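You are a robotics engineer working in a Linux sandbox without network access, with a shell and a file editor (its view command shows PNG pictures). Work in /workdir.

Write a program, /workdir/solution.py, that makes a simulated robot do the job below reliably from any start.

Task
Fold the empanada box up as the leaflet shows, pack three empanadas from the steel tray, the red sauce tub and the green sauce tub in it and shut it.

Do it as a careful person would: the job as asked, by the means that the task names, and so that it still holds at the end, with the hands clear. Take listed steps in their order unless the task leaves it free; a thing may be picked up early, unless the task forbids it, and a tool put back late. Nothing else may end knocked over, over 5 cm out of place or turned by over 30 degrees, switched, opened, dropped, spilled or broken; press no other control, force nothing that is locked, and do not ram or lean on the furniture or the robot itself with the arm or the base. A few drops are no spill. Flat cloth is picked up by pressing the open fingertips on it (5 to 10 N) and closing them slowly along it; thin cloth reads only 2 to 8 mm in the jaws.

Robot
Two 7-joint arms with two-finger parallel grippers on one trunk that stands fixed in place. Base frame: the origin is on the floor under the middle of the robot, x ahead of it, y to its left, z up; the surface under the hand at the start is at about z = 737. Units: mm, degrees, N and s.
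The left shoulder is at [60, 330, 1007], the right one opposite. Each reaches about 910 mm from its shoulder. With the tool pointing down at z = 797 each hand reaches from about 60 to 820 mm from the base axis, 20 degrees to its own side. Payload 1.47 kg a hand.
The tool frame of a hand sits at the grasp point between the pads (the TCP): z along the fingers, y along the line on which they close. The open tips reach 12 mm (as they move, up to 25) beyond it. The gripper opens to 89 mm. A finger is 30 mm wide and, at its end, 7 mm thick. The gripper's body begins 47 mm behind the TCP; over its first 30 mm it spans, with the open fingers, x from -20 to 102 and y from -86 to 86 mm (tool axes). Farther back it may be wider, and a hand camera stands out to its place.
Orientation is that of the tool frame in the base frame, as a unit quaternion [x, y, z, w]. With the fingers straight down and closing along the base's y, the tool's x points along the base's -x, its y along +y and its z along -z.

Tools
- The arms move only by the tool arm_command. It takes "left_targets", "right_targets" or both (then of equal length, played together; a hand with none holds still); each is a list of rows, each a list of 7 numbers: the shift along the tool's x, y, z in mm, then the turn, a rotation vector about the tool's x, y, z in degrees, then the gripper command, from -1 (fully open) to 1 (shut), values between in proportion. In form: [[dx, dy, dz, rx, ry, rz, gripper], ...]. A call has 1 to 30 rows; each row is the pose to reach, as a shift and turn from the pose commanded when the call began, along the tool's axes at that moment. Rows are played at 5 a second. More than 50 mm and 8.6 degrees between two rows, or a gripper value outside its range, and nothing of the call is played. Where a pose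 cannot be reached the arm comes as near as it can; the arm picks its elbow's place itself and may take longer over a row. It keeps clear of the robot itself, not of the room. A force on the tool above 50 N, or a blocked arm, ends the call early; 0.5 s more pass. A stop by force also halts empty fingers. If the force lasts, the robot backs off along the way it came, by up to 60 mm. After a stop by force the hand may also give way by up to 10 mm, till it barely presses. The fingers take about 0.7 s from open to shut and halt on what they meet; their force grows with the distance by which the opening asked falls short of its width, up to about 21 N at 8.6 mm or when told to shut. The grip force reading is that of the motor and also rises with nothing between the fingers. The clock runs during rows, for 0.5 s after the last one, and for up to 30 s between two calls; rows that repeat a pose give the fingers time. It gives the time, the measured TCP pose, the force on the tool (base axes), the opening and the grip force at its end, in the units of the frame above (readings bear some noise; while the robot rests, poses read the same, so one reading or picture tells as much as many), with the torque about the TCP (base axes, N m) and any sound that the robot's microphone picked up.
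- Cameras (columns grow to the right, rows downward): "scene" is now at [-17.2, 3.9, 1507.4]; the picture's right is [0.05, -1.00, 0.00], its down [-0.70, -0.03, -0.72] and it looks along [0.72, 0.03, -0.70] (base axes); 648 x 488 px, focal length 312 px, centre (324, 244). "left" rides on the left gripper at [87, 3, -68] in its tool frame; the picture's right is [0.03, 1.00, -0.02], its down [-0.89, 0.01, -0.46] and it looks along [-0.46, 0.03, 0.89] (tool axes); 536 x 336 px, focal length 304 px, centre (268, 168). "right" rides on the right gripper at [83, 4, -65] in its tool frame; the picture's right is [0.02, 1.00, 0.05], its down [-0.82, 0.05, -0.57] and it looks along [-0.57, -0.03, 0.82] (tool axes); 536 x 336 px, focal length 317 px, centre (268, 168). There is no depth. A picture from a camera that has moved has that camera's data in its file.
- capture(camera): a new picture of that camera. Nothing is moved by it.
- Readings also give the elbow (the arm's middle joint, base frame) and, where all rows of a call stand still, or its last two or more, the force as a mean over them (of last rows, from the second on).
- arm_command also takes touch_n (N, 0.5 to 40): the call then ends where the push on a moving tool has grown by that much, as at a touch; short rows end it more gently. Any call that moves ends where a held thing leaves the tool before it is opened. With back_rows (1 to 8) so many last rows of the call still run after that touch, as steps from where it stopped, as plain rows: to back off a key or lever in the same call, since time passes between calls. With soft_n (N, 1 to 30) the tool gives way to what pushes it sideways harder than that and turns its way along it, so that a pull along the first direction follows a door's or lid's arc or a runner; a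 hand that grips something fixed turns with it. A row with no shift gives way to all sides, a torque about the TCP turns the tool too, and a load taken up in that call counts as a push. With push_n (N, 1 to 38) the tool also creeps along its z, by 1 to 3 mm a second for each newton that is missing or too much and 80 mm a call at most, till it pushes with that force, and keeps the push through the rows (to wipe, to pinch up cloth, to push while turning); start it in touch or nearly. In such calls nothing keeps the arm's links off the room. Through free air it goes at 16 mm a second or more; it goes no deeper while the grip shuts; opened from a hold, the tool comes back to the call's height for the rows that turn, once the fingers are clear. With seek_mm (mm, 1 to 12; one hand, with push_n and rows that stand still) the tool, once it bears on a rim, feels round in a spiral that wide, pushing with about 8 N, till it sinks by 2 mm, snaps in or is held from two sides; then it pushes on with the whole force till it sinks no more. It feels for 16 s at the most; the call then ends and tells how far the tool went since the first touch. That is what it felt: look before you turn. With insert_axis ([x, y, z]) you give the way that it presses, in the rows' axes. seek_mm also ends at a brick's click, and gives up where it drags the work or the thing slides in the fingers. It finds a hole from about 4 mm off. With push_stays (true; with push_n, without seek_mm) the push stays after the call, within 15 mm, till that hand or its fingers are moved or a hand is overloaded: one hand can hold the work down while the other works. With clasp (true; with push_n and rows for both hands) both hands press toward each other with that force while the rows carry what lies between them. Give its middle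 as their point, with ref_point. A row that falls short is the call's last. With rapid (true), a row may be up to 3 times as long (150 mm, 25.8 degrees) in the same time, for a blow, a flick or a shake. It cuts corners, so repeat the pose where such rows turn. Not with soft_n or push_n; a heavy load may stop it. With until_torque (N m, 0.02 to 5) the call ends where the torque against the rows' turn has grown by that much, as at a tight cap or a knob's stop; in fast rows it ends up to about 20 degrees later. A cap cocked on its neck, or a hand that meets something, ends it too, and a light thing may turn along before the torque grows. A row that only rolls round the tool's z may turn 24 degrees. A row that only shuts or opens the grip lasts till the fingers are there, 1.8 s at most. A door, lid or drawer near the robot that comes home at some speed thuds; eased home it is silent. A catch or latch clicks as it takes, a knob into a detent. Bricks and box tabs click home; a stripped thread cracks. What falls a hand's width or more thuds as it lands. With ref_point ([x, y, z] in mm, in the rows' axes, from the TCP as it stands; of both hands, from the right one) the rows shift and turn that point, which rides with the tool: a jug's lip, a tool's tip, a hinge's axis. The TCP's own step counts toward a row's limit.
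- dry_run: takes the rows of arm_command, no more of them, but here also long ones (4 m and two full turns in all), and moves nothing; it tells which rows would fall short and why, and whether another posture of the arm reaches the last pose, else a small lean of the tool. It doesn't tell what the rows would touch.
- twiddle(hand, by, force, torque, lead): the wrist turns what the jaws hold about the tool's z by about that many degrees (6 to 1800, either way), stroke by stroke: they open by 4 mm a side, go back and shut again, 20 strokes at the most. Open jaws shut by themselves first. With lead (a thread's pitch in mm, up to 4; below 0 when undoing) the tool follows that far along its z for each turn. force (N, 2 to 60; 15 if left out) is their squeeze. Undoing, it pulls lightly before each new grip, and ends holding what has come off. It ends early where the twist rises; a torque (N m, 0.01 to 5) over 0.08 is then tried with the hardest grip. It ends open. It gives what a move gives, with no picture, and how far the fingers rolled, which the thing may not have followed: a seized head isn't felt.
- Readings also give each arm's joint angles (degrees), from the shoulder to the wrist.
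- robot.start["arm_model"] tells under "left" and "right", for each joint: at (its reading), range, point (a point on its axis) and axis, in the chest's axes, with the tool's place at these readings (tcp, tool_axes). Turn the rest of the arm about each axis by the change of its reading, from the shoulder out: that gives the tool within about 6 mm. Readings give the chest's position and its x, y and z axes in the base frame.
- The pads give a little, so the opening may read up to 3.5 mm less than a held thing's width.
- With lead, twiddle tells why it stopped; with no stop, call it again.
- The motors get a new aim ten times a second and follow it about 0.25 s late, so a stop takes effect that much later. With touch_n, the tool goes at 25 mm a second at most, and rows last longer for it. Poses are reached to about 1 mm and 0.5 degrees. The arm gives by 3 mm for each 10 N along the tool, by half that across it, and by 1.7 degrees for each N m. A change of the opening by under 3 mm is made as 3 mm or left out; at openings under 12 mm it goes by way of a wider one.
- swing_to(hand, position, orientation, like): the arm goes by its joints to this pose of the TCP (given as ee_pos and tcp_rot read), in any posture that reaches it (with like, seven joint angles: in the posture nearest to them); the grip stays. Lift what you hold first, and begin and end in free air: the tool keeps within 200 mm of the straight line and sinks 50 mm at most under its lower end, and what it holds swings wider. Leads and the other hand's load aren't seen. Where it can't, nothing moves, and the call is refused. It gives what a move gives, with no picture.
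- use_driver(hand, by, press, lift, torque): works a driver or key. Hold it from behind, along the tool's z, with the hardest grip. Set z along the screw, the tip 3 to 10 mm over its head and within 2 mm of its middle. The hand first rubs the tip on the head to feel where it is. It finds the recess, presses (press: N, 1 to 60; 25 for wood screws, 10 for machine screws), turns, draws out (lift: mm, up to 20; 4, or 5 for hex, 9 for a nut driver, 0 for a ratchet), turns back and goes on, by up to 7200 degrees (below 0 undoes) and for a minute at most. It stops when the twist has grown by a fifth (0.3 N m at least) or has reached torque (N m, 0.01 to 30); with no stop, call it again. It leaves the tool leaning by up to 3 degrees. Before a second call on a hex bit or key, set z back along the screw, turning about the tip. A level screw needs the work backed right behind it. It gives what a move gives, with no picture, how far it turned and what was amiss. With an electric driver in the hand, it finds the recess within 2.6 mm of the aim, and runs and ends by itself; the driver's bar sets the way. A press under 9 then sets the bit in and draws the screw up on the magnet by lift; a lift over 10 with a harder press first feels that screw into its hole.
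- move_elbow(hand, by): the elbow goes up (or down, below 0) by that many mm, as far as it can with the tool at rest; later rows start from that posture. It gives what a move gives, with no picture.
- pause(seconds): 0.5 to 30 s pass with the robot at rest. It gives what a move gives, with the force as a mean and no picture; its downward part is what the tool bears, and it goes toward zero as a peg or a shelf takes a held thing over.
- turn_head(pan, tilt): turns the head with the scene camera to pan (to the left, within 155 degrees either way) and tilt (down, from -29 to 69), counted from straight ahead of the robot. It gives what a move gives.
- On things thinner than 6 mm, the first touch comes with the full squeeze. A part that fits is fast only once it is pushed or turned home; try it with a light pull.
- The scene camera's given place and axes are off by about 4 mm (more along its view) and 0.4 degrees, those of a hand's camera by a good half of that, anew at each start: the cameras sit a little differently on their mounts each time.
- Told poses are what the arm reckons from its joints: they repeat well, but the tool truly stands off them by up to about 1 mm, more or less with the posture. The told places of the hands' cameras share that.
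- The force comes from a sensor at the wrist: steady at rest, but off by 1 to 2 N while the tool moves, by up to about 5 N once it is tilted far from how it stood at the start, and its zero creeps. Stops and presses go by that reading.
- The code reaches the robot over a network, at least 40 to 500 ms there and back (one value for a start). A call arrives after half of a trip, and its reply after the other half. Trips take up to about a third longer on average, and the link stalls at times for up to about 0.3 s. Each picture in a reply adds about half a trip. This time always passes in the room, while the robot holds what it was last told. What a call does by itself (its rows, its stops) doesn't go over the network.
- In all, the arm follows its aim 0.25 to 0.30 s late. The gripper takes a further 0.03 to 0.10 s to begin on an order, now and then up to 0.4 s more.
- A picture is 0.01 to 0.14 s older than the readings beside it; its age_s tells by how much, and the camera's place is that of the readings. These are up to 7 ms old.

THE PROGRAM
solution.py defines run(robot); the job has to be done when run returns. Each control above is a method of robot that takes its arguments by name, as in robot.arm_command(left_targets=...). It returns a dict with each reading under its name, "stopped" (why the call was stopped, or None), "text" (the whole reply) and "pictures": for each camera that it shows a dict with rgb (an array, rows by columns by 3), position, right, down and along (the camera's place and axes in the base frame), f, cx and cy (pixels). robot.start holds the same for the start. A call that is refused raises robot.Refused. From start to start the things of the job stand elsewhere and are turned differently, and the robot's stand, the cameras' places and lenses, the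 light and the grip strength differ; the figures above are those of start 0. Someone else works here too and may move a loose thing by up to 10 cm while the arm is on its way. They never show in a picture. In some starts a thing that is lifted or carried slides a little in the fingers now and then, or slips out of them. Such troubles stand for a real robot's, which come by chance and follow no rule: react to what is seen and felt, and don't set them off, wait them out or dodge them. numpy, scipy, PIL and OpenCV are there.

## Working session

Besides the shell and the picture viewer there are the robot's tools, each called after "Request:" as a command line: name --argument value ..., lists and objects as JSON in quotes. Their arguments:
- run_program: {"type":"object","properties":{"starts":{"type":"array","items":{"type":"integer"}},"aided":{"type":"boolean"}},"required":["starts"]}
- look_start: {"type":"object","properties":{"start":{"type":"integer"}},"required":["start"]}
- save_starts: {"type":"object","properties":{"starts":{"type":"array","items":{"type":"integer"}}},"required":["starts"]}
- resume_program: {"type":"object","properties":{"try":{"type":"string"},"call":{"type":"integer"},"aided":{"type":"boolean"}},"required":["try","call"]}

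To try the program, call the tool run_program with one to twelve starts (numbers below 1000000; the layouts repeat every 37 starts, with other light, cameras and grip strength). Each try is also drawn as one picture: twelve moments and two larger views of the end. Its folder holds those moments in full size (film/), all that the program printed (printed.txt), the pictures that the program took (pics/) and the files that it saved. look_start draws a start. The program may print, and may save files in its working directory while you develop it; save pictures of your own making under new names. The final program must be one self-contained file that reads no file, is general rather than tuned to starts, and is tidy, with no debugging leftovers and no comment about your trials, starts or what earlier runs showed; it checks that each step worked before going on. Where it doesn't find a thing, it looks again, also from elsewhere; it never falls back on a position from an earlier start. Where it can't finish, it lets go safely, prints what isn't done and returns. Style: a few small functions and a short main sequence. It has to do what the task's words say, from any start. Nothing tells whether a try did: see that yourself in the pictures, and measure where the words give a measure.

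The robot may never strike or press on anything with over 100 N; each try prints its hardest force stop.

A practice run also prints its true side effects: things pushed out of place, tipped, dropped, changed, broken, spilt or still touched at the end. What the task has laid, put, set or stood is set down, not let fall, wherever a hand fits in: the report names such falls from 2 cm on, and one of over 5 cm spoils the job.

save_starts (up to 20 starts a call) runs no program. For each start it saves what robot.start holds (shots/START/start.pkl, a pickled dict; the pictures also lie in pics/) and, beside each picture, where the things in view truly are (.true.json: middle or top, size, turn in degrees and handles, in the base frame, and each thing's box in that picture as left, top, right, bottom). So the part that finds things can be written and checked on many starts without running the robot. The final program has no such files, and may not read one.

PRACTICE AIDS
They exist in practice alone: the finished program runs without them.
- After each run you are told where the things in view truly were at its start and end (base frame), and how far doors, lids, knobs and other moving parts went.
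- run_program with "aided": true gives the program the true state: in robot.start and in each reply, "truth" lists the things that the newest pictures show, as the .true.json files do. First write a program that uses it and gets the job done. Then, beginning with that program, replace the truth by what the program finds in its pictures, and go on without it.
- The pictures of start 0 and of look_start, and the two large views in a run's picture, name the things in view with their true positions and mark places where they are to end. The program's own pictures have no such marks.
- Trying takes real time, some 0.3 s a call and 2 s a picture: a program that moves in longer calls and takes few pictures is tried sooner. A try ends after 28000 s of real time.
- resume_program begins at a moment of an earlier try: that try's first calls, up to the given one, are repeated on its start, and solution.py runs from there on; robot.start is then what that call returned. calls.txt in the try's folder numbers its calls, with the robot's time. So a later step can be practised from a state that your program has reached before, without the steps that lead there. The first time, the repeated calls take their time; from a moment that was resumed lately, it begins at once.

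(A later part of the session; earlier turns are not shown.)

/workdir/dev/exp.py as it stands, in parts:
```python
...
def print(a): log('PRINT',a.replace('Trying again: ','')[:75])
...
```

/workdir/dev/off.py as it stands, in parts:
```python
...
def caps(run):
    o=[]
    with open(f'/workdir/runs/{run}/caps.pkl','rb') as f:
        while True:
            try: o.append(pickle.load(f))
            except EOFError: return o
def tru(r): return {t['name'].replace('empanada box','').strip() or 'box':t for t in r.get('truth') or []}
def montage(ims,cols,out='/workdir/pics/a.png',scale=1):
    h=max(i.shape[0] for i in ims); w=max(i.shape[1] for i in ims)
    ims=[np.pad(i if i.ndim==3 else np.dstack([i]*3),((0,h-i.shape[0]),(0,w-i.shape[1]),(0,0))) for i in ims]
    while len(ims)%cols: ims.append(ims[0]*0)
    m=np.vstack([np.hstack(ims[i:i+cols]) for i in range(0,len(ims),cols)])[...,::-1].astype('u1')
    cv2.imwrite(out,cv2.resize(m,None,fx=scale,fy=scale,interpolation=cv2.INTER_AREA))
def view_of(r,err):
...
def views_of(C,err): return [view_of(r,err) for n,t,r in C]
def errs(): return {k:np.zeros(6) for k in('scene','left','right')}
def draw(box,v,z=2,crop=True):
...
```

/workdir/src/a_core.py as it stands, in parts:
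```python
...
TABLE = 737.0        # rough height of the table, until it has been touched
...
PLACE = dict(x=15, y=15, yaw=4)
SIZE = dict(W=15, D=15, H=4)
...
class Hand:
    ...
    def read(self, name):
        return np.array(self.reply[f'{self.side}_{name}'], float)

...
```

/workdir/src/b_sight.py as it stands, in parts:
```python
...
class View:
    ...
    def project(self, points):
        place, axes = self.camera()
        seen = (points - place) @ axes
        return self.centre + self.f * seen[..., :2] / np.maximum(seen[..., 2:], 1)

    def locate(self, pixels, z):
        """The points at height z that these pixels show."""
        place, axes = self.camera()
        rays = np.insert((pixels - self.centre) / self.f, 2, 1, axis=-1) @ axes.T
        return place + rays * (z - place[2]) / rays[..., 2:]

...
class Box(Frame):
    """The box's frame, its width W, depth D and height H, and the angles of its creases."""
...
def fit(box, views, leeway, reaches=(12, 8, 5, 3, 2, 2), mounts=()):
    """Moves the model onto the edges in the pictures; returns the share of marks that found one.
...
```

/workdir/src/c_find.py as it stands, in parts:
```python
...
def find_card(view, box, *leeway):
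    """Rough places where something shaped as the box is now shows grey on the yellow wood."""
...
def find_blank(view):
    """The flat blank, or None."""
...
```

```bash
cd /workdir && sed -n 45,101p src/c_find.py; sed -n 168,250p src/c_find.py; cat runs/103_start111/log.txt runs/103_start129/log.txt | cut -c1-200
```

```text
def outline(box):
    return [panel[2] for panel in box.panels().values()]


def find_card(view, box, *leeway):
    """Rough places where something shaped as the box is now shows grey on the yellow wood."""
    plan = Map(view, vec(500, 250, box.origin[2]), 650, 5)
    usual = np.median(plan.light[100:-100, 100:-100])
    bright = plan.light > 0.7 * usual
    grey, wood = np.percentile(plan.yellow[70:-70, 70:-70][bright[70:-70, 70:-70]], (15, 80))
    evidence = np.clip(2 * (wood - plan.yellow) / (wood - grey) - 0.5, 0, 1) * bright
    shape = [box.local(view.locate(view.project(panel), box.origin[2])) for panel in outline(box)]
    return plan.matches(evidence, shape, box, *leeway)


def find_blank(view):
    """The flat blank, or None."""
    for frame in find_card(view, Box((500, 250, TABLE), 0)):
        boxes = [Box(frame.origin, frame.yaw, scale) for scale in (0.94, 1, 1.06)]
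        scores = [fit(box, [view], dict(PLACE, **SIZE), (30, 25, 20, 15, 10, 6, 4)) for box in boxes]
        if max(scores) > 0.6:
            return boxes[np.argmax(scores)]
    return None


def card_colour(view, box):
    """What white looks like to a camera; taken in the shade, where the picture is not burnt out."""
    plan = Map(view, box.origin, 100, 4)
    points = plan.points.reshape(-1, 3)
    colours = pick(view.rgb, view.project(points[view.shows(points)])[None])[0]
    return np.median(colours[colours.sum(1) <= np.percentile(colours.sum(1), 15)], 0) + 8


def find_table_edge(view, box):
    """A frame on the near edge of the table top, with x pointing onto the table."""
    x, y = np.meshgrid(np.arange(150, 520), np.arange(-250, 500, 6))
    tries = []
    for yaw in np.arange(-25, 25, 0.2):
        points = np.stack([x - y * sind(yaw), y * cosd(yaw), np.full(x.shape, box.origin[2])], -1)
        light = pick(view.lab[..., 0], view.project(points))
        rise = np.sqrt(np.maximum(light[:, 6:] - light[:, :-6] - 2, 0))
        score = (rise * light[:, 6:] ** 2).mean(0) * (x[0, 3:-3] > PLATFORM + 15)
        tries.append((score.max(), x[0, 3 + score.argmax()], yaw))
    _, x, yaw = max(tries)
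    return Frame((x, 0, box.origin[2]), yaw)


def find_tray(view, box, table, white):
    """The tray's frame, with x along it: the patch on the table that is neither wood nor box."""
    plan = Map(view, table.world(vec(230, -100, 8)), 480, 3, white)
    depth = table.local(plan.points)[..., 0]
    clear = (depth > 0) & (depth < 520) & (plan.cover(outline(box)) == 0)
    wood = np.percentile(plan.yellow[clear & plan.valid], 70)
    other = np.clip(3 * abs(plan.yellow / wood - 1) - 1, 0, 1) * clear
    return next(plan.matches(other, [TRAY_CORNERS * 0.92], table), None)

# ---------------------------------------------------------------- looking

def look_for_blank(rig):
    """The blank and the head camera's picture of it."""
    for hand in rig.hands:
        hand.park()
    for pan, tilt in ((14, 52), (30, 48), (-5, 56)):
        rig.ask('turn_head', pan=pan, tilt=tilt)
        view = rig.view('scene')
        box = find_blank(view)
        if box:
            return box, view
    raise Failed('the blank was not found')


def measure_blank(rig):
    """Measures the blank from several sides, which also shows how the cameras sit on their mounts."""
    for _ in range(3):
        box, scene = look_for_blank(rig)
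        views = [scene]
        for hand, spots in ((rig.right, ((-60, 340, 0), (-100, 230, -50), (-100, 230, 50))),
                            (rig.left, ((130, 360, 0), (60, 300, -70), (0, 260, 70)))):
            for y, distance, turn in spots:
                with suppress(Failed):
                    hand.hover(box.world(y * Y), distance, turn)
                views.append(rig.view(hand.side))
            rig.right.park()
        corner = tip(0, -HALF_FINGER)
        rig.left.travel(box.pose(vec(0, box.D, 30), upright(-Y, 20, Y), 0, corner), TABLE + 120)
        rig.left.touch_down(55)
        box.origin = scene.locate(scene.project(box.origin), (rig.left.p + rig.left.R @ corner)[2] - CARD)
        fit(box, [scene], dict(PLACE, **SIZE))
        if fit(box, views, dict(PLACE, **SIZE), mounts=list(rig.error.values())) > 0.85:
            rig.white = {view.name: card_colour(view, box) for view in (scene, views[1], views[4])}
            return box, scene
        for error in rig.error.values():
            error[:] = 0
    raise Failed('the pictures of the blank did not agree')


def look_for_tray(rig, view, box, table):
    for pan in (-15, -30, 0, None):
        tray = find_tray(view, box, table, rig.white['scene'])
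        if tray:
            return tray
        if pan is not None:
            pan_before, tilt = rig.left.reply['head pan, tilt']
            rig.ask('turn_head', pan=pan, tilt=tilt)
            view = rig.view('scene')
            rig.ask('turn_head', pan=pan_before, tilt=tilt)
    raise Failed('the tray was not found')


def refit(box, views, creases):
    """Fits the box's place and angles to the pictures; the named creases may stand at any angle."""
    def leeway():
        return dict(PLACE, **{name: 6 if name in creases else 3 for name, angle in box.angle.items()
                              if angle and name not in LINKED['front']})

    fit(box, views, PLACE, (25, 18, 12, 8, 5))
    for name in creases:
        swing(box, views, name)
        fit(box, views, leeway(), (8, 5, 3))
    return fit(box, views, leeway())


def survey(rig, hand, box, y=0.0, distance=310, creases=()):
    """Looks at the box from above its point at y; if it has moved, clears the view and searches for it."""
    expected = deepcopy(box)
    for turn in (0, 0, 40):
        with suppress(Failed):
            hand.hover(box.world(vec(20, y, 0)), distance, turn)
        if refit(box, [rig.view(hand.side), rig.view('scene')], creases) > 0.62:
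            return
        rig.let_go()
        frame = next(find_card(rig.view('scene'), expected, 150, 45), expected)
        box.origin, box.yaw, box.angle = frame.origin.copy(), frame.yaw, dict(expected.angle)
    raise Failed('the box was not found again')


PRINT The box is not folded, packed or shut: the pictures of the blank did not ag
198 #113 look end box(548,227,738)y-10 t0
pinches
#12 SHORT right run>measure_blank>hover>travel aim [122. 589. 980.] off [  71. -293.   31.] 32.0 J [ 25.  42.  75.  88. -47.  66.  49.] wrist 847
#14 SHORT right run>measure_blank>hover>travel aim [ 95. 571. 870.] off [  97. -273.  142.] 24.0 J [ 26.  42.  74.  88. -47.  66.  49.] wrist 850
#16 SHORT right run>measure_blank>hover>travel aim [175. 570. 870.] off [  17. -272.  142.] 80.0 J [ 26.  42.  74.  88. -47.  66.  49.] wrist 856
PRINT The box is not folded, packed or shut: the left hand felt nothing under it.
107 #46 look end box(418,229,744)y-23 t0
pinches
```

```bash
cd /workdir && sed -n 57,222p src/b_sight.py
```

```text
# ---------------------------------------------------------------- the box as the cameras see it

class Box(Frame):
    """The box's frame, its width W, depth D and height H, and the angles of its creases."""

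    def __init__(self, origin, yaw, scale=1.0):
        super().__init__(origin, yaw)
        self.W, self.D, self.H = scale * vec(212, 190, 54)
        self.angle = {name: 0.0 for name, *_ in self.cut()}

    def cut(self):
        """Each panel: its name, its parent, its crease on the parent (middle, turn), corners and free edges."""
        w, d, e, H = self.W / 2, self.D / 2, self.D / 2 - CARD, self.H
        lid, low = self.D - 7, H - 6

        def plain(half, length, taper=0):
            return [(-half, 0), (half, 0), (half - taper, length), (taper - half, length)]

        def ear(way, length):
            return [(way * x, y) for x, y in ((1, 0), (H - 1, 0), (H - 1, length - 20), (H - 12, length), (1, length))]

        panels = [('front', 'base', (0, -d), 180, plain(w, H + 1.5), ()),
                  ('top', 'front', (0, H + 1.5), 0, plain(w - 2, 5), ()),
                  ('inner', 'top', (0, 5), 0, plain(w - 2, H - 1.4, 4), (1, 2, 3)),
                  ('back', 'base', (0, d), 0, plain(w, H), ()),
                  ('lid', 'back', (0, H), 0, plain(w - 4, lid), ()),
                  ('flap', 'lid', (0, lid), 0, plain(w - 8.5, low, 10), (1, 2, 3))]
        wing = ((4, 0), (lid - 3, 0), (lid - 22, low), (0.32 * lid, low), (0.17 * lid, 0.75 * low),
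                (0.06 * lid, 0.38 * low))
        for s, name in SIDES.items():
            panels += [(f'{name} side', 'base', (s * w, 0), -90 * s, plain(e, H), (2,)),
                       (f'{name} front ear', f'{name} side', (s * e, 0), -90 * s, ear(-s, 0.57 * w), (1, 2, 3)),
                       (f'{name} back ear', f'{name} side', (-s * e, 0), 90 * s, ear(s, min(H + 6, 60)), (1, 2, 3)),
                       (f'{name} wing', 'lid', (s * (w - 4), 0), -90 * s, [(-s * x, y) for x, y in wing], (1, 2, 3, 4))]
        return panels

    def panels(self):
        """Each panel's axes, origin, corners and free edges, in the base frame."""
        base = vec((-1, -1, 0), (1, -1, 0), (1, 1, 0), (-1, 1, 0)) * vec(self.W, self.D, 0) / 2
        placed = {'base': (self.axes, self.world(CARD / 2 * Z), self.world(base + CARD / 2 * Z), ())}
        for name, parent, at, turn, corners, free in self.cut():
            axes, origin = placed[parent][:2]
            axes, origin = axes @ rot(Z, turn) @ rot(X, self.angle[name]), origin + axes[:, :2] @ at
            placed[name] = axes, origin, origin + np.array(corners) @ axes[:, :2].T, free
        return placed

    def bent(self, name, angle):
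        """The angles of all creases once this one is bent."""
        return {**self.angle, name: angle, **{other: share * angle for other, share in LINKED.get(name, {}).items()}}

    def nudge(self, name, by):
        if name in self.angle:
            self.angle[name] += by
        elif name in ('x', 'y', 'z'):
            self.origin['xyz'.index(name)] += by
        else:
            setattr(self, name, getattr(self, name) + by)


class Edges:
    """Marks along those creases and cut edges of the box that a picture shows."""

    def __init__(self, box, view):
        self.view, panels, eye = view, box.panels(), view.camera()[0]
        marks, first = [], 0
        for name, (axes, origin, corners, free) in panels.items():
            lift = axes[:, 2] * np.sign((eye - origin) @ axes[:, 2]) * CARD / 2
            flat = abs(box.angle.get(name, 0)) < 35
            hidden = name == 'base' or flat and name in ('top', 'inner')
            for k in free if hidden else (0, *free):
                j = (k + 1) % len(corners)
                count = max(1, int(np.linalg.norm(corners[j] - corners[k]) / 10))
                marks += [(first, first + k, first + j, (n + 0.5) / count, lift, k == 0 and flat) for n in range(count)]
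            first += len(corners)
        self.crease, self.start, self.end, self.share, self.lift, self.groove = map(np.array, zip(*marks))
        points = self.points(panels)
        self.seen = view.shows(points) & self.distinct(panels)
        for axes, origin, corners, _ in panels.values():
            rays = points - eye
            share = (origin - eye) @ axes[:, 2] / (rays @ axes[:, 2] + 1e-9)
            turns = np.cross(np.roll(corners, -1, 0) - corners, (eye + share[:, None] * rays)[:, None] - corners)
            inside = abs(np.sign(turns @ axes[:, 2]).sum(1)) == len(corners)
            self.seen &= ~(inside & (share > 0) & ((1 - share) * np.linalg.norm(rays, axis=1) > 3))

    def points(self, panels, ahead=0.0):
        start, end = np.vstack([panel[2] for panel in panels.values()])[[self.start, self.end]]
        return start + (self.share + ahead)[:, None] * (end - start) + self.lift

    def distinct(self, panels):
        """Leaves out the cut edges of a panel seen edge-on, which cannot be told from its crease."""
        corners = np.vstack([panel[2] for panel in panels.values()])
        start, end = self.view.project(corners[[self.crease, self.crease + 1]])
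        at, line = self.view.project(self.points(panels)) - start, end - start
        share = np.clip((at * line).sum(1) / ((line ** 2).sum(1) + 1e-9), 0, 1)
        return (self.start == self.crease) | (np.linalg.norm(at - share[:, None] * line, axis=1) > 6)

    def search(self, panels, reach):
        """Looks for an edge up to reach mm from each mark: its pixel, the pixels per mm across it, and its worth."""
        view, points = self.view, self.points(panels)
        at = view.project(points)
        along = view.project(self.points(panels, 0.01)) - at
        along /= np.linalg.norm(along, axis=1, keepdims=True) + 1e-9
        scale = view.f / np.linalg.norm(points - view.camera()[0], axis=1, keepdims=True)
        across, spread = along[:, ::-1] * (1, -1), np.linspace(-1, 1, 41)
        grid = at[:, None] + ((reach * scale + 1) * spread)[..., None] * across[:, None]

        def profile(aside):
            return np.mean([pick(view.lab, grid + (aside * across + k * scale * along)[:, None])
                            for k in (-4, -2, 0, 2, 4)], 0)

        step = np.linalg.norm((profile(1) - profile(-1)) * (1, 2, 2), axis=2)
        groove = (profile(1 + 3 * scale) + profile(-1 - 3 * scale) - 2 * profile(0))[..., 0]
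        strength = np.where(self.groove[:, None], 2 * groove, step)
        peak = (strength >= np.roll(strength, 1, 1)) & (strength >= np.roll(strength, -1, 1)) & (abs(spread) < 1)
        clear = np.maximum(strength - 2, 0) * peak
        best = np.argmax(clear / (clear + 6) * np.exp(-spread ** 2), 1)
        rows = np.arange(len(at))
        return grid[rows, best], across / (0.5 + scale), np.minimum(clear[rows, best] / 4, 1) * self.seen


def fit(box, views, leeway, reaches=(12, 8, 5, 3, 2, 2), mounts=()):
    """Moves the model onto the edges in the pictures; returns the share of marks that found one.

    leeway names the box's values that may change, with their doubt; mounts lists camera errors to solve for too.
    """
    doubt = np.r_[list(leeway.values()), [3, 3, 3, 0.3, 0.3, 0.3] * len(mounts)]
    total = np.zeros(len(doubt))

    def change(by):
        for name, amount in zip(leeway, by * doubt):
            box.nudge(name, amount)
        for error, amount in zip(mounts, (by * doubt)[len(leeway):].reshape(-1, 6)):
            error += amount

    for reach in reaches:
        edges = [Edges(box, view) for view in views]
        found, across, worth = map(np.concatenate, zip(*[e.search(box.panels(), reach) for e in edges]))

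        def misfit(by):
            change(by)
            panels = box.panels()
            at = np.vstack([e.view.project(e.points(panels)) for e in edges])
            change(-by)
            return ((at - found) * across).sum(1)

        step = np.zeros(len(doubt))
        miss = misfit(step)
        slopes = np.column_stack([(misfit(by) - miss) / 0.01 for by in 0.01 * np.eye(len(doubt))])
        for tolerance in np.linspace(1, 0.25, 6) * reach:
            weighted = slopes.T * 0.3 * worth / (1 + ((miss + slopes @ step) / tolerance) ** 2)
            step = -np.linalg.solve(weighted @ slopes + np.eye(len(doubt)), weighted @ miss + total)
        change(step)
        total += step
    return (worth * (abs(miss) < 1.5)).sum() / max(1, sum(e.seen.sum() for e in edges))


def swing(box, views, name):
    """Sets a crease to the angle at which the pictures show most of the box's edges."""
    def score(angles):
        box.angle = angles
        return sum((e.search(box.panels(), 3)[2] - 0.6 * e.seen).sum() for e in [Edges(box, view) for view in views])

    sweep = {'back': (0, 60, 1), 'lid': (0, 100, 2)}.get(name, (-40, 121, 4))
    box.angle = max([box.angle] + [box.bent(name, float(angle)) for angle in range(*sweep)], key=score)
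```

```bash
cd /workdir && python3 - <<'E'
exec(open('/workdir/dev/off.py').read())
ims=[]
for run in ('103_start111','103_start129'):
    C=caps(run); n,_,r=C[0]; v=view_of(r,errs()); t=tru(r).get('box')
    print(run,t and (t['centre'],t['yaw']))
    for frame in find_card(v, Box((500, 250, TABLE), 0)):
        boxes = [Box(frame.origin, frame.yaw, scale) for scale in (0.94, 1, 1.06)]
        scores = [fit(box, [v], dict(PLACE, **SIZE), (30, 25, 20, 15, 10, 6, 4)) for box in boxes]
        print(' ',frame.origin,frame.yaw,[(round(s,2),b.origin[:2],round(b.yaw),round(b.W),round(b.D),round(b.H)) for s,b in zip(scores,boxes)])
    ims.append(draw(find_blank(v),v,1,False))
montage(ims,2)
E
```

```text
103_start111 ([548.0, 227.0, 738.0], -10.0)
  [555. 240. 737.] -12.0 [(np.float64(0.89), array([554.5, 236.8]), -10, 212, 194, 57), (np.float64(0.89), array([554.5, 236.8]), -10, 212, 194, 57), (np.float64(0.89), array([554.5, 236.8]), -10, 212, 194, 57)]
  [120. 705. 737.] 0.0 [(np.float64(0.95), array([128. , 715.5]), 1, 200, 173, 51), (np.float64(0.83), array([120.8, 713.6]), 2, 210, 186, 54), (np.float64(0.84), array([113.5, 713.4]), 2, 219, 197, 57)]
  [585. 390. 737.] -12.0 [(np.float64(0.32), array([586.8, 411.6]), -12, 209, 170, 52), (np.float64(0.34), array([588.3, 421.3]), -11, 207, 186, 53), (np.float64(0.32), array([586.9, 403.6]), -13, 214, 181, 80)]
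  [920. 210. 737.] -3.0 [(np.float64(0.4), array([918. , 213.4]), 1, 216, 177, 48), (np.float64(0.4), array([919.1, 215.4]), 1, 209, 183, 55), (np.float64(0.35), array([915.3, 216.9]), -1, 215, 196, 64)]
  [530.  90. 737.] -9.0 [(np.float64(0.43), array([529.9, 100.2]), -10, 216, 161, 58), (np.float64(0.36), array([526.5,  84.2]), -10, 217, 173, 56), (np.float64(0.36), array([527.1,  89.2]), -11, 217, 184, 55)]
  [165. 560. 737.] 15.0 [(np.float64(0.49), array([153.8, 566. ]), 15, 198, 174, 50), (np.float64(0.53), array([147.7, 569.7]), 15, 208, 183, 50), (np.float64(0.47), array([155.6, 563.3]), 14, 195, 199, 51)]
  [1125.  425.  737.] -90.0 [(np.float64(0.37), array([1106.6,  432.1]), -87, 192, 190, 49), (np.float64(0.35), array([1114.9,  444.1]), -89, 203, 181, 53), (np.float64(0.37), array([1112.3,  440.1]), -92, 216, 179, 58)]
  [435. 335. 737.] -48.0 [(np.float64(0.21), array([427.6, 331.5]), -49, 221, 196, 42), (np.float64(0.18), array([423.6, 330.4]), -50, 225, 199, 43), (np.float64(0.19), array([427.2, 333.4]), -50, 228, 225, 42)]
  [1080.  220.  737.] 39.0 [(np.float64(0.38), array([1079.5,  211.7]), 41, 186, 167, 55), (np.float64(0.37), array([1063.3,  214.5]), 37, 203, 183, 58), (np.float64(0.34), array([1066.8,  218. ]), 36, 221, 183, 59)]
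  [980. 385. 737.] -66.0 [(np.float64(0.4), array([983.9, 386. ]), -69, 198, 200, 52), (np.float64(0.4), array([987.2, 374.6]), -68, 218, 202, 51), (np.float64(0.38), array([980. , 380.8]), -63, 235, 195, 52)]
103_start129 ([418.0, 229.0, 744.0], -23.0)
  [420. 225. 737.] -24.0 [(np.float64(0.46), array([419. , 223.5]), -23, 205, 189, 59), (np.float64(0.46), array([419.1, 223.5]), -23, 206, 189, 59), (np.float64(0.46), array([419.1, 223.5]), -23, 206, 189, 59)]
  [885. 280. 737.] 9.0 [(np.float64(0.28), array([894.4, 297.9]), 8, 247, 177, 51), (np.float64(0.24), array([891.4, 293.2]), 8, 221, 185, 61), (np.float64(0.24), array([892.9, 298.3]), 10, 218, 187, 63)]
  [140. 665. 737.] 24.0 [(np.float64(0.51), array([113.9, 657.3]), 19, 186, 178, 50), (np.float64(0.34), array([139.2, 662.6]), 19, 217, 191, 47), (np.float64(0.37), array([149.9, 660.8]), 20, 227, 205, 57)]
  [480. 365. 737.] -15.0 [(np.float64(0.22), array([476.7, 378.2]), -18, 230, 193, 48), (np.float64(0.22), array([475.8, 376.9]), -18, 232, 194, 48), (np.float64(0.23), array([474. , 373.2]), -18, 231, 197, 49)]
  [ 90. 475. 737.] -12.0 [(np.float64(0.26), array([ 88.9, 469.3]), -8, 208, 165, 57), (np.float64(0.2), array([ 91. , 480.3]), -8, 206, 187, 58), (np.float64(0.21), array([ 90.8, 479.9]), -8, 208, 202, 56)]
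  [350.  90. 737.] -33.0 [(np.float64(0.17), array([359. ,  93.1]), -28, 219, 170, 51), (np.float64(0.14), array([353.9,  75.7]), -31, 197, 189, 54), (np.float64(0.14), array([352.2,  80.1]), -31, 202, 207, 61)]
  [ 305. -370.  737.] 87.0 [(np.float64(0.26), array([ 304.8, -365.2]), 91, 199, 172, 58), (np.float64(0.28), array([ 308.1, -373.6]), 90, 213, 183, 57), (np.float64(0.3), array([ 306.8, -374. ]), 89, 247, 188, 55)]
  [1090.  265.  737.] 87.0 [(np.float64(0.18), array([1077.1,  263.1]), 88, 218, 206, 46), (np.float64(0.19), array([1080.1,  265.2]), 87, 226, 208, 48), (np.float64(0.22), array([1077. ,  261.9]), 86, 221, 199, 52)]Traceback (most recent call last):
  File "<stdin>", line 10, in <module>
  File "<string>", line 30, in draw
  File "/workdir/src/b_sight.py", line 120, in __init__
    self.view, panels, eye = view, box.panels(), view.camera()[0]
                                   ^^^^^^^^^^
AttributeError: 'NoneType' object has no attribute 'panels'
```

View /workdir/pics/a.png

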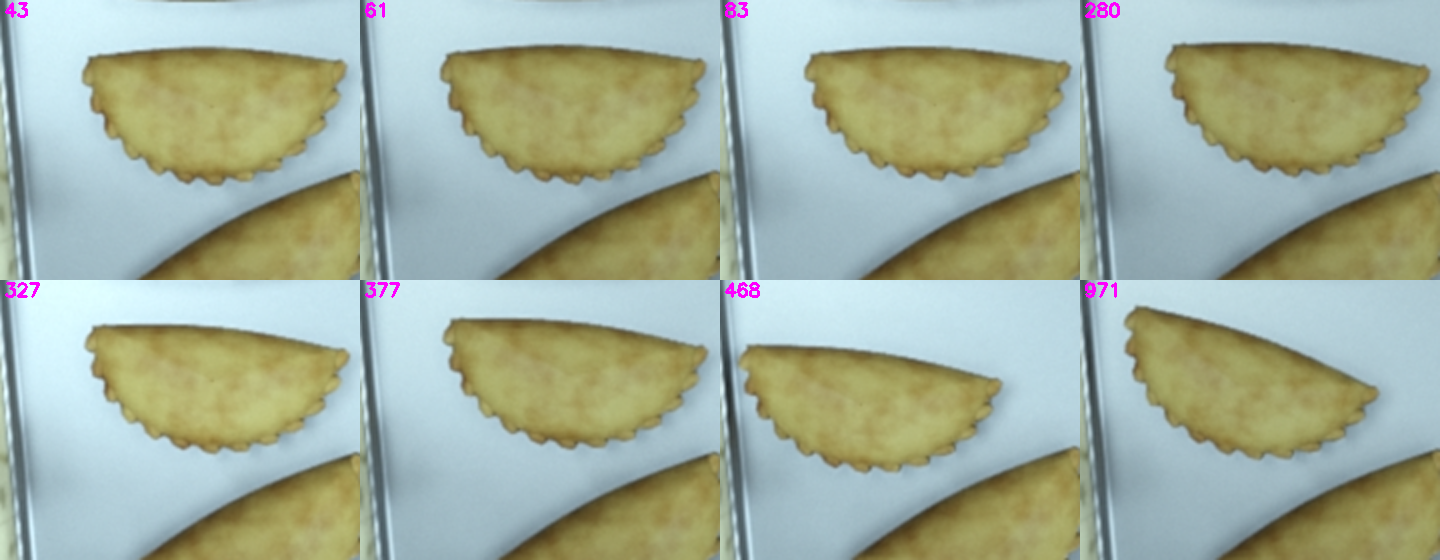

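```bash
cd /workdir && python3 - <<'E'
exec(open('/workdir/dev/off.py').read())
ims=[]
C=caps('103_start129'); v=view_of(C[0][2],errs()); b=Box((420,225,737),-24); print(fit(b,[v],dict(PLACE,**SIZE),(30,25,20,15,10,6,4))); ims.append(draw(b,v,2))
C=caps('103_start111')
for k in (14,7,0):
    E=errs(); V=views_of(C[k:k+7],E); b=find_blank(V[0]); b.origin=V[0].locate(V[0].project(b.origin),737); fit(b,[V[0]],dict(PLACE,**SIZE))
    print(fit(b,V,dict(PLACE,**SIZE),mounts=list(E.values())),b.origin,b.W,b.D,b.H,E,[round(fit(deepcopy(b),[v],{'x':.01},(2,)),2) for v in V])
ims+=[draw(b,V[0],2)]+[draw(b,v,1) for v in V[1:3]+V[4:6]]
montage(ims,3)
E
```

```text
0.4583309050529234
0.7025084894507441 [548.  234.2 737. ] 210.18478492743324 201.44698199276158 56.445508893753164 {'scene': array([ 0.1,  0.8, -1.2, -0.2, -0.3, -0.3]), 'left': array([ 1. ,  2. ,  4.8,  0.1, -0. ,  0.1]), 'right': array([ 0.9, -1.8,  0.9,  0.2, -0.2,  0.1])} [np.float64(0.7), np.float64(0.67), np.float64(0.38), np.float64(0.6), np.float64(0.83), np.float64(0.82), np.float64(0.82)]
0.7227685361864157 [547.8 233.3 737. ] 210.14040233017909 202.69339751797853 56.518380035342425 {'scene': array([-0. ,  0.7, -0.8, -0.2, -0.2, -0.3]), 'left': array([0.5, 1.7, 4.6, 0.1, 0.1, 0.1]), 'right': array([ 0.6, -0.9,  1.1,  0.3, -0.2,  0.1])} [np.float64(0.61), np.float64(0.78), np.float64(0.6), np.float64(0.7), np.float64(0.85), np.float64(0.86), np.float64(0.9)]
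0.7984276106849305 [547.8 232.3 737. ] 211.25308116959664 205.02586977827877 56.44150263102474 {'scene': array([-0.8,  0.7, -0.2, -0.2, -0.1, -0.4]), 'left': array([0.8, 1.9, 3.2, 0.1, 0.1, 0.1]), 'right': array([ 0.4, -2.3, -0. ,  0.1, -0. ,  0. ])} [np.float64(0.62), np.float64(0.91), np.float64(0.87), np.float64(0.92), np.float64(0.84), np.float64(0.86), np.float64(0.97)]
```

View /workdir/pics/a.png

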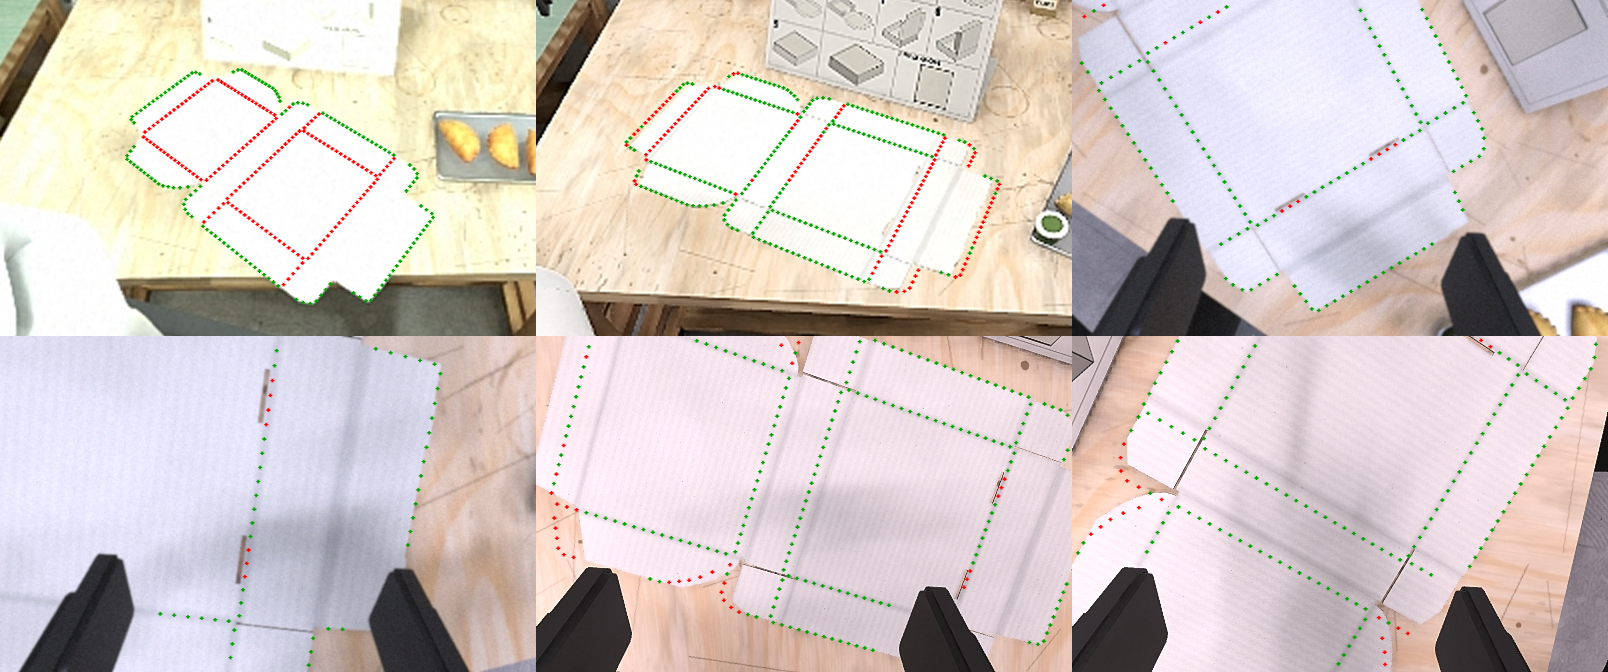

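```bash
cd /workdir && ls shots | tr '\n' ' '; ls dev; ls -d runs/*/caps.pkl | wc -l; nproc; free -g | head -2; cat runs/103_start132/log.txt | cut -c1-170
```

```text
0 1 10 11 2 3 4 5 6 7 8 9 brief.sh
dbg.py
denttest.py
dry.py
ed.py
emp.py
ends.py
exp.py
full.py
last.sh
layouts.pkl
lib0.py
mk.sh
mont.py
names.py
off.py
ortho.py
packonly.py
pics.sh
rect.py
res.py
rest.py
rimtest.py
seq.py
show.py
sliptest.py
sv.py
t_find.py
t_food.py
t_leaf.py
t_lid.py
t_lost.py
t_shape.py
t_swing.py
trays.py
160
2
               total        used        free      shared  buff/cache   available
Mem:               3           0           3           0           0           3
box 198.8 202.1 48.6 z745.7 table 353.0 -4.0 tray 533.5,-151.8,753.7 31.999999999999925
96 #47 survey q0.97 at(503,239,-3) err(0.4,-0.2,-0.3)
293 #139 r -0.2,-89.4,35.0 F 0.5,1.7,3.0 g24 row 8 (right hand): the held thing left the tool; the commanded  box(494,244,747)y-3 t0 fw=90 iw=54 lfe=91 ls=90 rbe=-1 rfe=9
354 #167 survey q0.93 at(511,193,2) err(-0.8,-0.5,0.1)
467 #207 survey q0.87 at(513,194,2) err(0.5,-2.8,0.2) front=79/89 back=44/42 lid=30/32
482 #215 survey q0.91 at(479,164,-4) err(0.1,-3.2,0.0)
518 #231 survey q0.89 at(478,164,-4) err(-0.7,-1.3,-0.0) back=38/39
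559 #247 survey q0.89 at(479,164,-4) err(-0.1,-1.4,0.2) back=38/40
610 #268 survey q0.90 at(479,164,-4) err(-1.5,-2.2,0.1) back=39/38
817 #406 survey q0.93 at(479,164,-4) err(-0.2,-2.6,0.1)
PRINT the green tub has moved.
852 #432 survey q0.91 at(479,164,-4) err(-0.2,-2.5,0.1)
PRINT the green tub did not get down into the box.
#468 LOST 3.6,9.0
934 #487 survey q0.90 at(449,286,-3) err(-0.1,-2.1,-0.1)
#510 SHORT right survey>survey>hover>travel aim [449. 262. 975.] off [   1.    9. -107.] 38.0 J [ 48.  75.  55.  23. -52.  91. -19.] wrist 627
#513 SHORT right food_in_box>food_under>hover>travel aim [449. 262. 975.] off [ -2.   8. -89.] 38.0 J [ 48.  73.  54.  22. -51.  93. -20.] wrist 627
#515 SHORT right choose>food_under>hover>travel aim [ 493. -172.  999.] off [ -46.  441. -101.] 69.0 J [ 49.  72.  53.  22. -51.  93. -20.] wrist 410
#517 SHORT right choose>food_under>hover>travel aim [499. -31. 999.] off [-53. 299. -82.] 56.0 J [ 48.  70.  51.  23. -48.  94. -20.] wrist 471
PRINT no empanada was found.
1091 #572 survey q0.97 at(449,289,-3) err(0.2,-1.6,-0.2) back=89/88 lid=90/94 nw=80/89
1111 #585 look end bw=88 box(449,289,746)y-3 t0 fw=89 iw=92 lbe=90 llw=89 l=94 lf=86 rbe=90 rlw=91 wt=87
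pinches 2.0 2.0 2.0 6.3 #153:2c 6.3 6.3 2.0 2.0 2.0 2.0 d99 6N (-1) d6 5N (-2) d4 6N (8) d1 5N (-1) d99 d1 6N (62) (7) d1 5N (4)
```

Request:
save_starts --starts '[148,149,150,151,152,153,154,155,156,157,158,159,160,161,162,163,164,165,166,167]'

```text
shots/148: start.pkl, pics/000_scene.true.json, pics/000_right.true.json, pics/000_left.true.json
shots/149: start.pkl, pics/000_scene.true.json, pics/000_right.true.json, pics/000_left.true.json
shots/150: start.pkl, pics/000_scene.true.json, pics/000_right.true.json, pics/000_left.true.json
shots/151: start.pkl, pics/000_scene.true.json, pics/000_right.true.json, pics/000_left.true.json
shots/152: start.pkl, pics/000_scene.true.json, pics/000_right.true.json, pics/000_left.true.json
shots/153: start.pkl, pics/000_scene.true.json, pics/000_right.true.json, pics/000_left.true.json
shots/154: start.pkl, pics/000_scene.true.json, pics/000_right.true.json, pics/000_left.true.json
shots/155: start.pkl, pics/000_scene.true.json, pics/000_right.true.json, pics/000_left.true.json
shots/156: start.pkl, pics/000_scene.true.json, pics/000_right.true.json, pics/000_left.true.json
shots/157: start.pkl, pics/000_scene.true.json, pics/000_right.true.json, pics/000_left.true.json
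shots/158: start.pkl, pics/000_scene.true.json, pics/000_right.true.json, pics/000_left.true.json
shots/159: start.pkl, pics/000_scene.true.json, pics/000_right.true.json, pics/000_left.true.json
shots/160: start.pkl, pics/000_scene.true.json, pics/000_right.true.json, pics/000_left.true.json
shots/161: start.pkl, pics/000_scene.true.json, pics/000_right.true.json, pics/000_left.true.json
shots/162: start.pkl, pics/000_scene.true.json, pics/000_right.true.json, pics/000_left.true.json
shots/163: start.pkl, pics/000_scene.true.json, pics/000_right.true.json, pics/000_left.true.json
shots/164: start.pkl, pics/000_scene.true.json, pics/000_right.true.json, pics/000_left.true.json
shots/165: start.pkl, pics/000_scene.true.json, pics/000_right.true.json, pics/000_left.true.json
shots/166: start.pkl, pics/000_scene.true.json, pics/000_right.true.json, pics/000_left.true.json
shots/167: start.pkl, pics/000_scene.true.json, pics/000_right.true.json, pics/000_left.true.json
```

Request:
save_starts --starts '[185,186,187,188,189,190,191,192,193,194,195,196,197,198,199,200,205,206,207,208]'

```text
shots/185: start.pkl, pics/000_scene.true.json, pics/000_right.true.json, pics/000_left.true.json
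shots/186: start.pkl, pics/000_scene.true.json, pics/000_right.true.json, pics/000_left.true.json
shots/187: start.pkl, pics/000_scene.true.json, pics/000_right.true.json, pics/000_left.true.json
shots/188: start.pkl, pics/000_scene.true.json, pics/000_right.true.json, pics/000_left.true.json
shots/189: start.pkl, pics/000_scene.true.json, pics/000_right.true.json, pics/000_left.true.json
shots/190: start.pkl, pics/000_scene.true.json, pics/000_right.true.json, pics/000_left.true.json
shots/191: start.pkl, pics/000_scene.true.json, pics/000_right.true.json, pics/000_left.true.json
shots/192: start.pkl, pics/000_scene.true.json, pics/000_right.true.json, pics/000_left.true.json
shots/193: start.pkl, pics/000_scene.true.json, pics/000_right.true.json, pics/000_left.true.json
shots/194: start.pkl, pics/000_scene.true.json, pics/000_right.true.json, pics/000_left.true.json
shots/195: start.pkl, pics/000_scene.true.json, pics/000_right.true.json, pics/000_left.true.json
shots/196: start.pkl, pics/000_scene.true.json, pics/000_right.true.json, pics/000_left.true.json
shots/197: start.pkl, pics/000_scene.true.json, pics/000_right.true.json, pics/000_left.true.json
shots/198: start.pkl, pics/000_scene.true.json, pics/000_right.true.json, pics/000_left.true.json
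shots/199: start.pkl, pics/000_scene.true.json, pics/000_right.true.json, pics/000_left.true.json
shots/200: start.pkl, pics/000_scene.true.json, pics/000_right.true.json, pics/000_left.true.json
shots/205: start.pkl, pics/000_scene.true.json, pics/000_right.true.json, pics/000_left.true.json
shots/206: start.pkl, pics/000_scene.true.json, pics/000_right.true.json, pics/000_left.true.json
shots/207: start.pkl, pics/000_scene.true.json, pics/000_right.true.json, pics/000_left.true.json
shots/208: start.pkl, pics/000_scene.true.json, pics/000_right.true.json, pics/000_left.true.json
```

Request:
save_starts --starts '[226,227,228,229,230,231,232,233,234,235,236,237,238,239,240,241,242,243,244,245]'

```text
shots/226: start.pkl, pics/000_scene.true.json, pics/000_right.true.json, pics/000_left.true.json
shots/227: start.pkl, pics/000_scene.true.json, pics/000_right.true.json, pics/000_left.true.json
shots/228: start.pkl, pics/000_scene.true.json, pics/000_right.true.json, pics/000_left.true.json
shots/229: start.pkl, pics/000_scene.true.json, pics/000_right.true.json, pics/000_left.true.json
shots/230: start.pkl, pics/000_scene.true.json, pics/000_right.true.json, pics/000_left.true.json
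shots/231: start.pkl, pics/000_scene.true.json, pics/000_right.true.json, pics/000_left.true.json
shots/232: start.pkl, pics/000_scene.true.json, pics/000_right.true.json, pics/000_left.true.json
shots/233: start.pkl, pics/000_scene.true.json, pics/000_right.true.json, pics/000_left.true.json
shots/234: start.pkl, pics/000_scene.true.json, pics/000_right.true.json, pics/000_left.true.json
shots/235: start.pkl, pics/000_scene.true.json, pics/000_right.true.json, pics/000_left.true.json
shots/236: start.pkl, pics/000_scene.true.json, pics/000_right.true.json, pics/000_left.true.json
shots/237: start.pkl, pics/000_scene.true.json, pics/000_right.true.json, pics/000_left.true.json
shots/238: start.pkl, pics/000_scene.true.json, pics/000_right.true.json, pics/000_left.true.json
shots/239: start.pkl, pics/000_scene.true.json, pics/000_right.true.json, pics/000_left.true.json
shots/240: start.pkl, pics/000_scene.true.json, pics/000_right.true.json, pics/000_left.true.json
shots/241: start.pkl, pics/000_scene.true.json, pics/000_right.true.json, pics/000_left.true.json
shots/242: start.pkl, pics/000_scene.true.json, pics/000_right.true.json, pics/000_left.true.json
shots/243: start.pkl, pics/000_scene.true.json, pics/000_right.true.json, pics/000_left.true.json
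shots/244: start.pkl, pics/000_scene.true.json, pics/000_right.true.json, pics/000_left.true.json
shots/245: start.pkl, pics/000_scene.true.json, pics/000_right.true.json, pics/000_left.true.json
```

Request:
save_starts --starts '[259,260,261,262,263,264,265,266,271,272,273,274,275,276,277,278,279,280,281,282]'

```text
shots/259: start.pkl, pics/000_scene.true.json, pics/000_right.true.json, pics/000_left.true.json
shots/260: start.pkl, pics/000_scene.true.json, pics/000_right.true.json, pics/000_left.true.json
shots/261: start.pkl, pics/000_scene.true.json, pics/000_right.true.json, pics/000_left.true.json
shots/262: start.pkl, pics/000_scene.true.json, pics/000_right.true.json, pics/000_left.true.json
shots/263: start.pkl, pics/000_scene.true.json, pics/000_right.true.json, pics/000_left.true.json
shots/264: start.pkl, pics/000_scene.true.json, pics/000_right.true.json, pics/000_left.true.json
shots/265: start.pkl, pics/000_scene.true.json, pics/000_right.true.json, pics/000_left.true.json
shots/266: start.pkl, pics/000_scene.true.json, pics/000_right.true.json, pics/000_left.true.json
shots/271: start.pkl, pics/000_scene.true.json, pics/000_right.true.json, pics/000_left.true.json
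shots/272: start.pkl, pics/000_scene.true.json, pics/000_right.true.json, pics/000_left.true.json
shots/273: start.pkl, pics/000_scene.true.json, pics/000_right.true.json, pics/000_left.true.json
shots/274: start.pkl, pics/000_scene.true.json, pics/000_right.true.json, pics/000_left.true.json
shots/275: start.pkl, pics/000_scene.true.json, pics/000_right.true.json, pics/000_left.true.json
shots/276: start.pkl, pics/000_scene.true.json, pics/000_right.true.json, pics/000_left.true.json
shots/277: start.pkl, pics/000_scene.true.json, pics/000_right.true.json, pics/000_left.true.json
shots/278: start.pkl, pics/000_scene.true.json, pics/000_right.true.json, pics/000_left.true.json
shots/279: start.pkl, pics/000_scene.true.json, pics/000_right.true.json, pics/000_left.true.json
shots/280: start.pkl, pics/000_scene.true.json, pics/000_right.true.json, pics/000_left.true.json
shots/281: start.pkl, pics/000_scene.true.json, pics/000_right.true.json, pics/000_left.true.json
shots/282: start.pkl, pics/000_scene.true.json, pics/000_right.true.json, pics/000_left.true.json
```

Request:
save_starts --starts '[296,297,298,299,304,305,306,307,308,309,310,311,312,313,314,315,316,317,318,319]'

```text
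shots/296: start.pkl, pics/000_scene.true.json, pics/000_right.true.json, pics/000_left.true.json
shots/297: start.pkl, pics/000_scene.true.json, pics/000_right.true.json, pics/000_left.true.json
shots/298: start.pkl, pics/000_scene.true.json, pics/000_right.true.json, pics/000_left.true.json
shots/299: start.pkl, pics/000_scene.true.json, pics/000_right.true.json, pics/000_left.true.json
shots/304: start.pkl, pics/000_scene.true.json, pics/000_right.true.json, pics/000_left.true.json
shots/305: start.pkl, pics/000_scene.true.json, pics/000_right.true.json, pics/000_left.true.json
shots/306: start.pkl, pics/000_scene.true.json, pics/000_right.true.json, pics/000_left.true.json
shots/307: start.pkl, pics/000_scene.true.json, pics/000_right.true.json, pics/000_left.true.json
shots/308: start.pkl, pics/000_scene.true.json, pics/000_right.true.json, pics/000_left.true.json
shots/309: start.pkl, pics/000_scene.true.json, pics/000_right.true.json, pics/000_left.true.json
shots/310: start.pkl, pics/000_scene.true.json, pics/000_right.true.json, pics/000_left.true.json
shots/311: start.pkl, pics/000_scene.true.json, pics/000_right.true.json, pics/000_left.true.json
shots/312: start.pkl, pics/000_scene.true.json, pics/000_right.true.json, pics/000_left.true.json
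shots/313: start.pkl, pics/000_scene.true.json, pics/000_right.true.json, pics/000_left.true.json
shots/314: start.pkl, pics/000_scene.true.json, pics/000_right.true.json, pics/000_left.true.json
shots/315: start.pkl, pics/000_scene.true.json, pics/000_right.true.json, pics/000_left.true.json
shots/316: start.pkl, pics/000_scene.true.json, pics/000_right.true.json, pics/000_left.true.json
shots/317: start.pkl, pics/000_scene.true.json, pics/000_right.true.json, pics/000_left.true.json
shots/318: start.pkl, pics/000_scene.true.json, pics/000_right.true.json, pics/000_left.true.json
shots/319: start.pkl, pics/000_scene.true.json, pics/000_right.true.json, pics/000_left.true.json
```

Request:
save_starts --starts '[333,334,335,336,337,338,339,340,341,342,343,344,349,350,351,352,353,354,355,356]'

```text
shots/333: start.pkl, pics/000_scene.true.json, pics/000_right.true.json, pics/000_left.true.json
shots/334: start.pkl, pics/000_scene.true.json, pics/000_right.true.json, pics/000_left.true.json
shots/335: start.pkl, pics/000_scene.true.json, pics/000_right.true.json, pics/000_left.true.json
shots/336: start.pkl, pics/000_scene.true.json, pics/000_right.true.json, pics/000_left.true.json
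shots/337: start.pkl, pics/000_scene.true.json, pics/000_right.true.json, pics/000_left.true.json
shots/338: start.pkl, pics/000_scene.true.json, pics/000_right.true.json, pics/000_left.true.json
shots/339: start.pkl, pics/000_scene.true.json, pics/000_right.true.json, pics/000_left.true.json
shots/340: start.pkl, pics/000_scene.true.json, pics/000_right.true.json, pics/000_left.true.json
shots/341: start.pkl, pics/000_scene.true.json, pics/000_right.true.json, pics/000_left.true.json
shots/342: start.pkl, pics/000_scene.true.json, pics/000_right.true.json, pics/000_left.true.json
shots/343: start.pkl, pics/000_scene.true.json, pics/000_right.true.json, pics/000_left.true.json
shots/344: start.pkl, pics/000_scene.true.json, pics/000_right.true.json, pics/000_left.true.json
shots/349: start.pkl, pics/000_scene.true.json, pics/000_right.true.json, pics/000_left.true.json
shots/350: start.pkl, pics/000_scene.true.json, pics/000_right.true.json, pics/000_left.true.json
shots/351: start.pkl, pics/000_scene.true.json, pics/000_right.true.json, pics/000_left.true.json
shots/352: start.pkl, pics/000_scene.true.json, pics/000_right.true.json, pics/000_left.true.json
shots/353: start.pkl, pics/000_scene.true.json, pics/000_right.true.json, pics/000_left.true.json
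shots/354: start.pkl, pics/000_scene.true.json, pics/000_right.true.json, pics/000_left.true.json
shots/355: start.pkl, pics/000_scene.true.json, pics/000_right.true.json, pics/000_left.true.json
shots/356: start.pkl, pics/000_scene.true.json, pics/000_right.true.json, pics/000_left.true.json
```

Request:
save_starts --starts '[370,371,372,373,374,375,376,377,378,379,380,381,382,383,384,385,386,387,388,389]'

```text
shots/370: start.pkl, pics/000_scene.true.json, pics/000_right.true.json, pics/000_left.true.json
shots/371: start.pkl, pics/000_scene.true.json, pics/000_right.true.json, pics/000_left.true.json
shots/372: start.pkl, pics/000_scene.true.json, pics/000_right.true.json, pics/000_left.true.json
shots/373: start.pkl, pics/000_scene.true.json, pics/000_right.true.json, pics/000_left.true.json
shots/374: start.pkl, pics/000_scene.true.json, pics/000_right.true.json, pics/000_left.true.json
shots/375: start.pkl, pics/000_scene.true.json, pics/000_right.true.json, pics/000_left.true.json
shots/376: start.pkl, pics/000_scene.true.json, pics/000_right.true.json, pics/000_left.true.json
shots/377: start.pkl, pics/000_scene.true.json, pics/000_right.true.json, pics/000_left.true.json
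shots/378: start.pkl, pics/000_scene.true.json, pics/000_right.true.json, pics/000_left.true.json
shots/379: start.pkl, pics/000_scene.true.json, pics/000_right.true.json, pics/000_left.true.json
shots/380: start.pkl, pics/000_scene.true.json, pics/000_right.true.json, pics/000_left.true.json
shots/381: start.pkl, pics/000_scene.true.json, pics/000_right.true.json, pics/000_left.true.json
shots/382: start.pkl, pics/000_scene.true.json, pics/000_right.true.json, pics/000_left.true.json
shots/383: start.pkl, pics/000_scene.true.json, pics/000_right.true.json, pics/000_left.true.json
shots/384: start.pkl, pics/000_scene.true.json, pics/000_right.true.json, pics/000_left.true.json
shots/385: start.pkl, pics/000_scene.true.json, pics/000_right.true.json, pics/000_left.true.json
shots/386: start.pkl, pics/000_scene.true.json, pics/000_right.true.json, pics/000_left.true.json
shots/387: start.pkl, pics/000_scene.true.json, pics/000_right.true.json, pics/000_left.true.json
shots/388: start.pkl, pics/000_scene.true.json, pics/000_right.true.json, pics/000_left.true.json
shots/389: start.pkl, pics/000_scene.true.json, pics/000_right.true.json, pics/000_left.true.json
```

Request:
save_starts --starts '[411,412,413,414,415,416,417,418,419,420,421,422,423,424,425,426,427,428,429,430]'

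```text
shots/411: start.pkl, pics/000_scene.true.json, pics/000_right.true.json, pics/000_left.true.json
shots/412: start.pkl, pics/000_scene.true.json, pics/000_right.true.json, pics/000_left.true.json
shots/413: start.pkl, pics/000_scene.true.json, pics/000_right.true.json, pics/000_left.true.json
shots/414: start.pkl, pics/000_scene.true.json, pics/000_right.true.json, pics/000_left.true.json
shots/415: start.pkl, pics/000_scene.true.json, pics/000_right.true.json, pics/000_left.true.json
shots/416: start.pkl, pics/000_scene.true.json, pics/000_right.true.json, pics/000_left.true.json
shots/417: start.pkl, pics/000_scene.true.json, pics/000_right.true.json, pics/000_left.true.json
shots/418: start.pkl, pics/000_scene.true.json, pics/000_right.true.json, pics/000_left.true.json
shots/419: start.pkl, pics/000_scene.true.json, pics/000_right.true.json, pics/000_left.true.json
shots/420: start.pkl, pics/000_scene.true.json, pics/000_right.true.json, pics/000_left.true.json
shots/421: start.pkl, pics/000_scene.true.json, pics/000_right.true.json, pics/000_left.true.json
shots/422: start.pkl, pics/000_scene.true.json, pics/000_right.true.json, pics/000_left.true.json
shots/423: start.pkl, pics/000_scene.true.json, pics/000_right.true.json, pics/000_left.true.json
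shots/424: start.pkl, pics/000_scene.true.json, pics/000_right.true.json, pics/000_left.true.json
shots/425: start.pkl, pics/000_scene.true.json, pics/000_right.true.json, pics/000_left.true.json
shots/426: start.pkl, pics/000_scene.true.json, pics/000_right.true.json, pics/000_left.true.json
shots/427: start.pkl, pics/000_scene.true.json, pics/000_right.true.json, pics/000_left.true.json
shots/428: start.pkl, pics/000_scene.true.json, pics/000_right.true.json, pics/000_left.true.json
shots/429: start.pkl, pics/000_scene.true.json, pics/000_right.true.json, pics/000_left.true.json
shots/430: start.pkl, pics/000_scene.true.json, pics/000_right.true.json, pics/000_left.true.json
```

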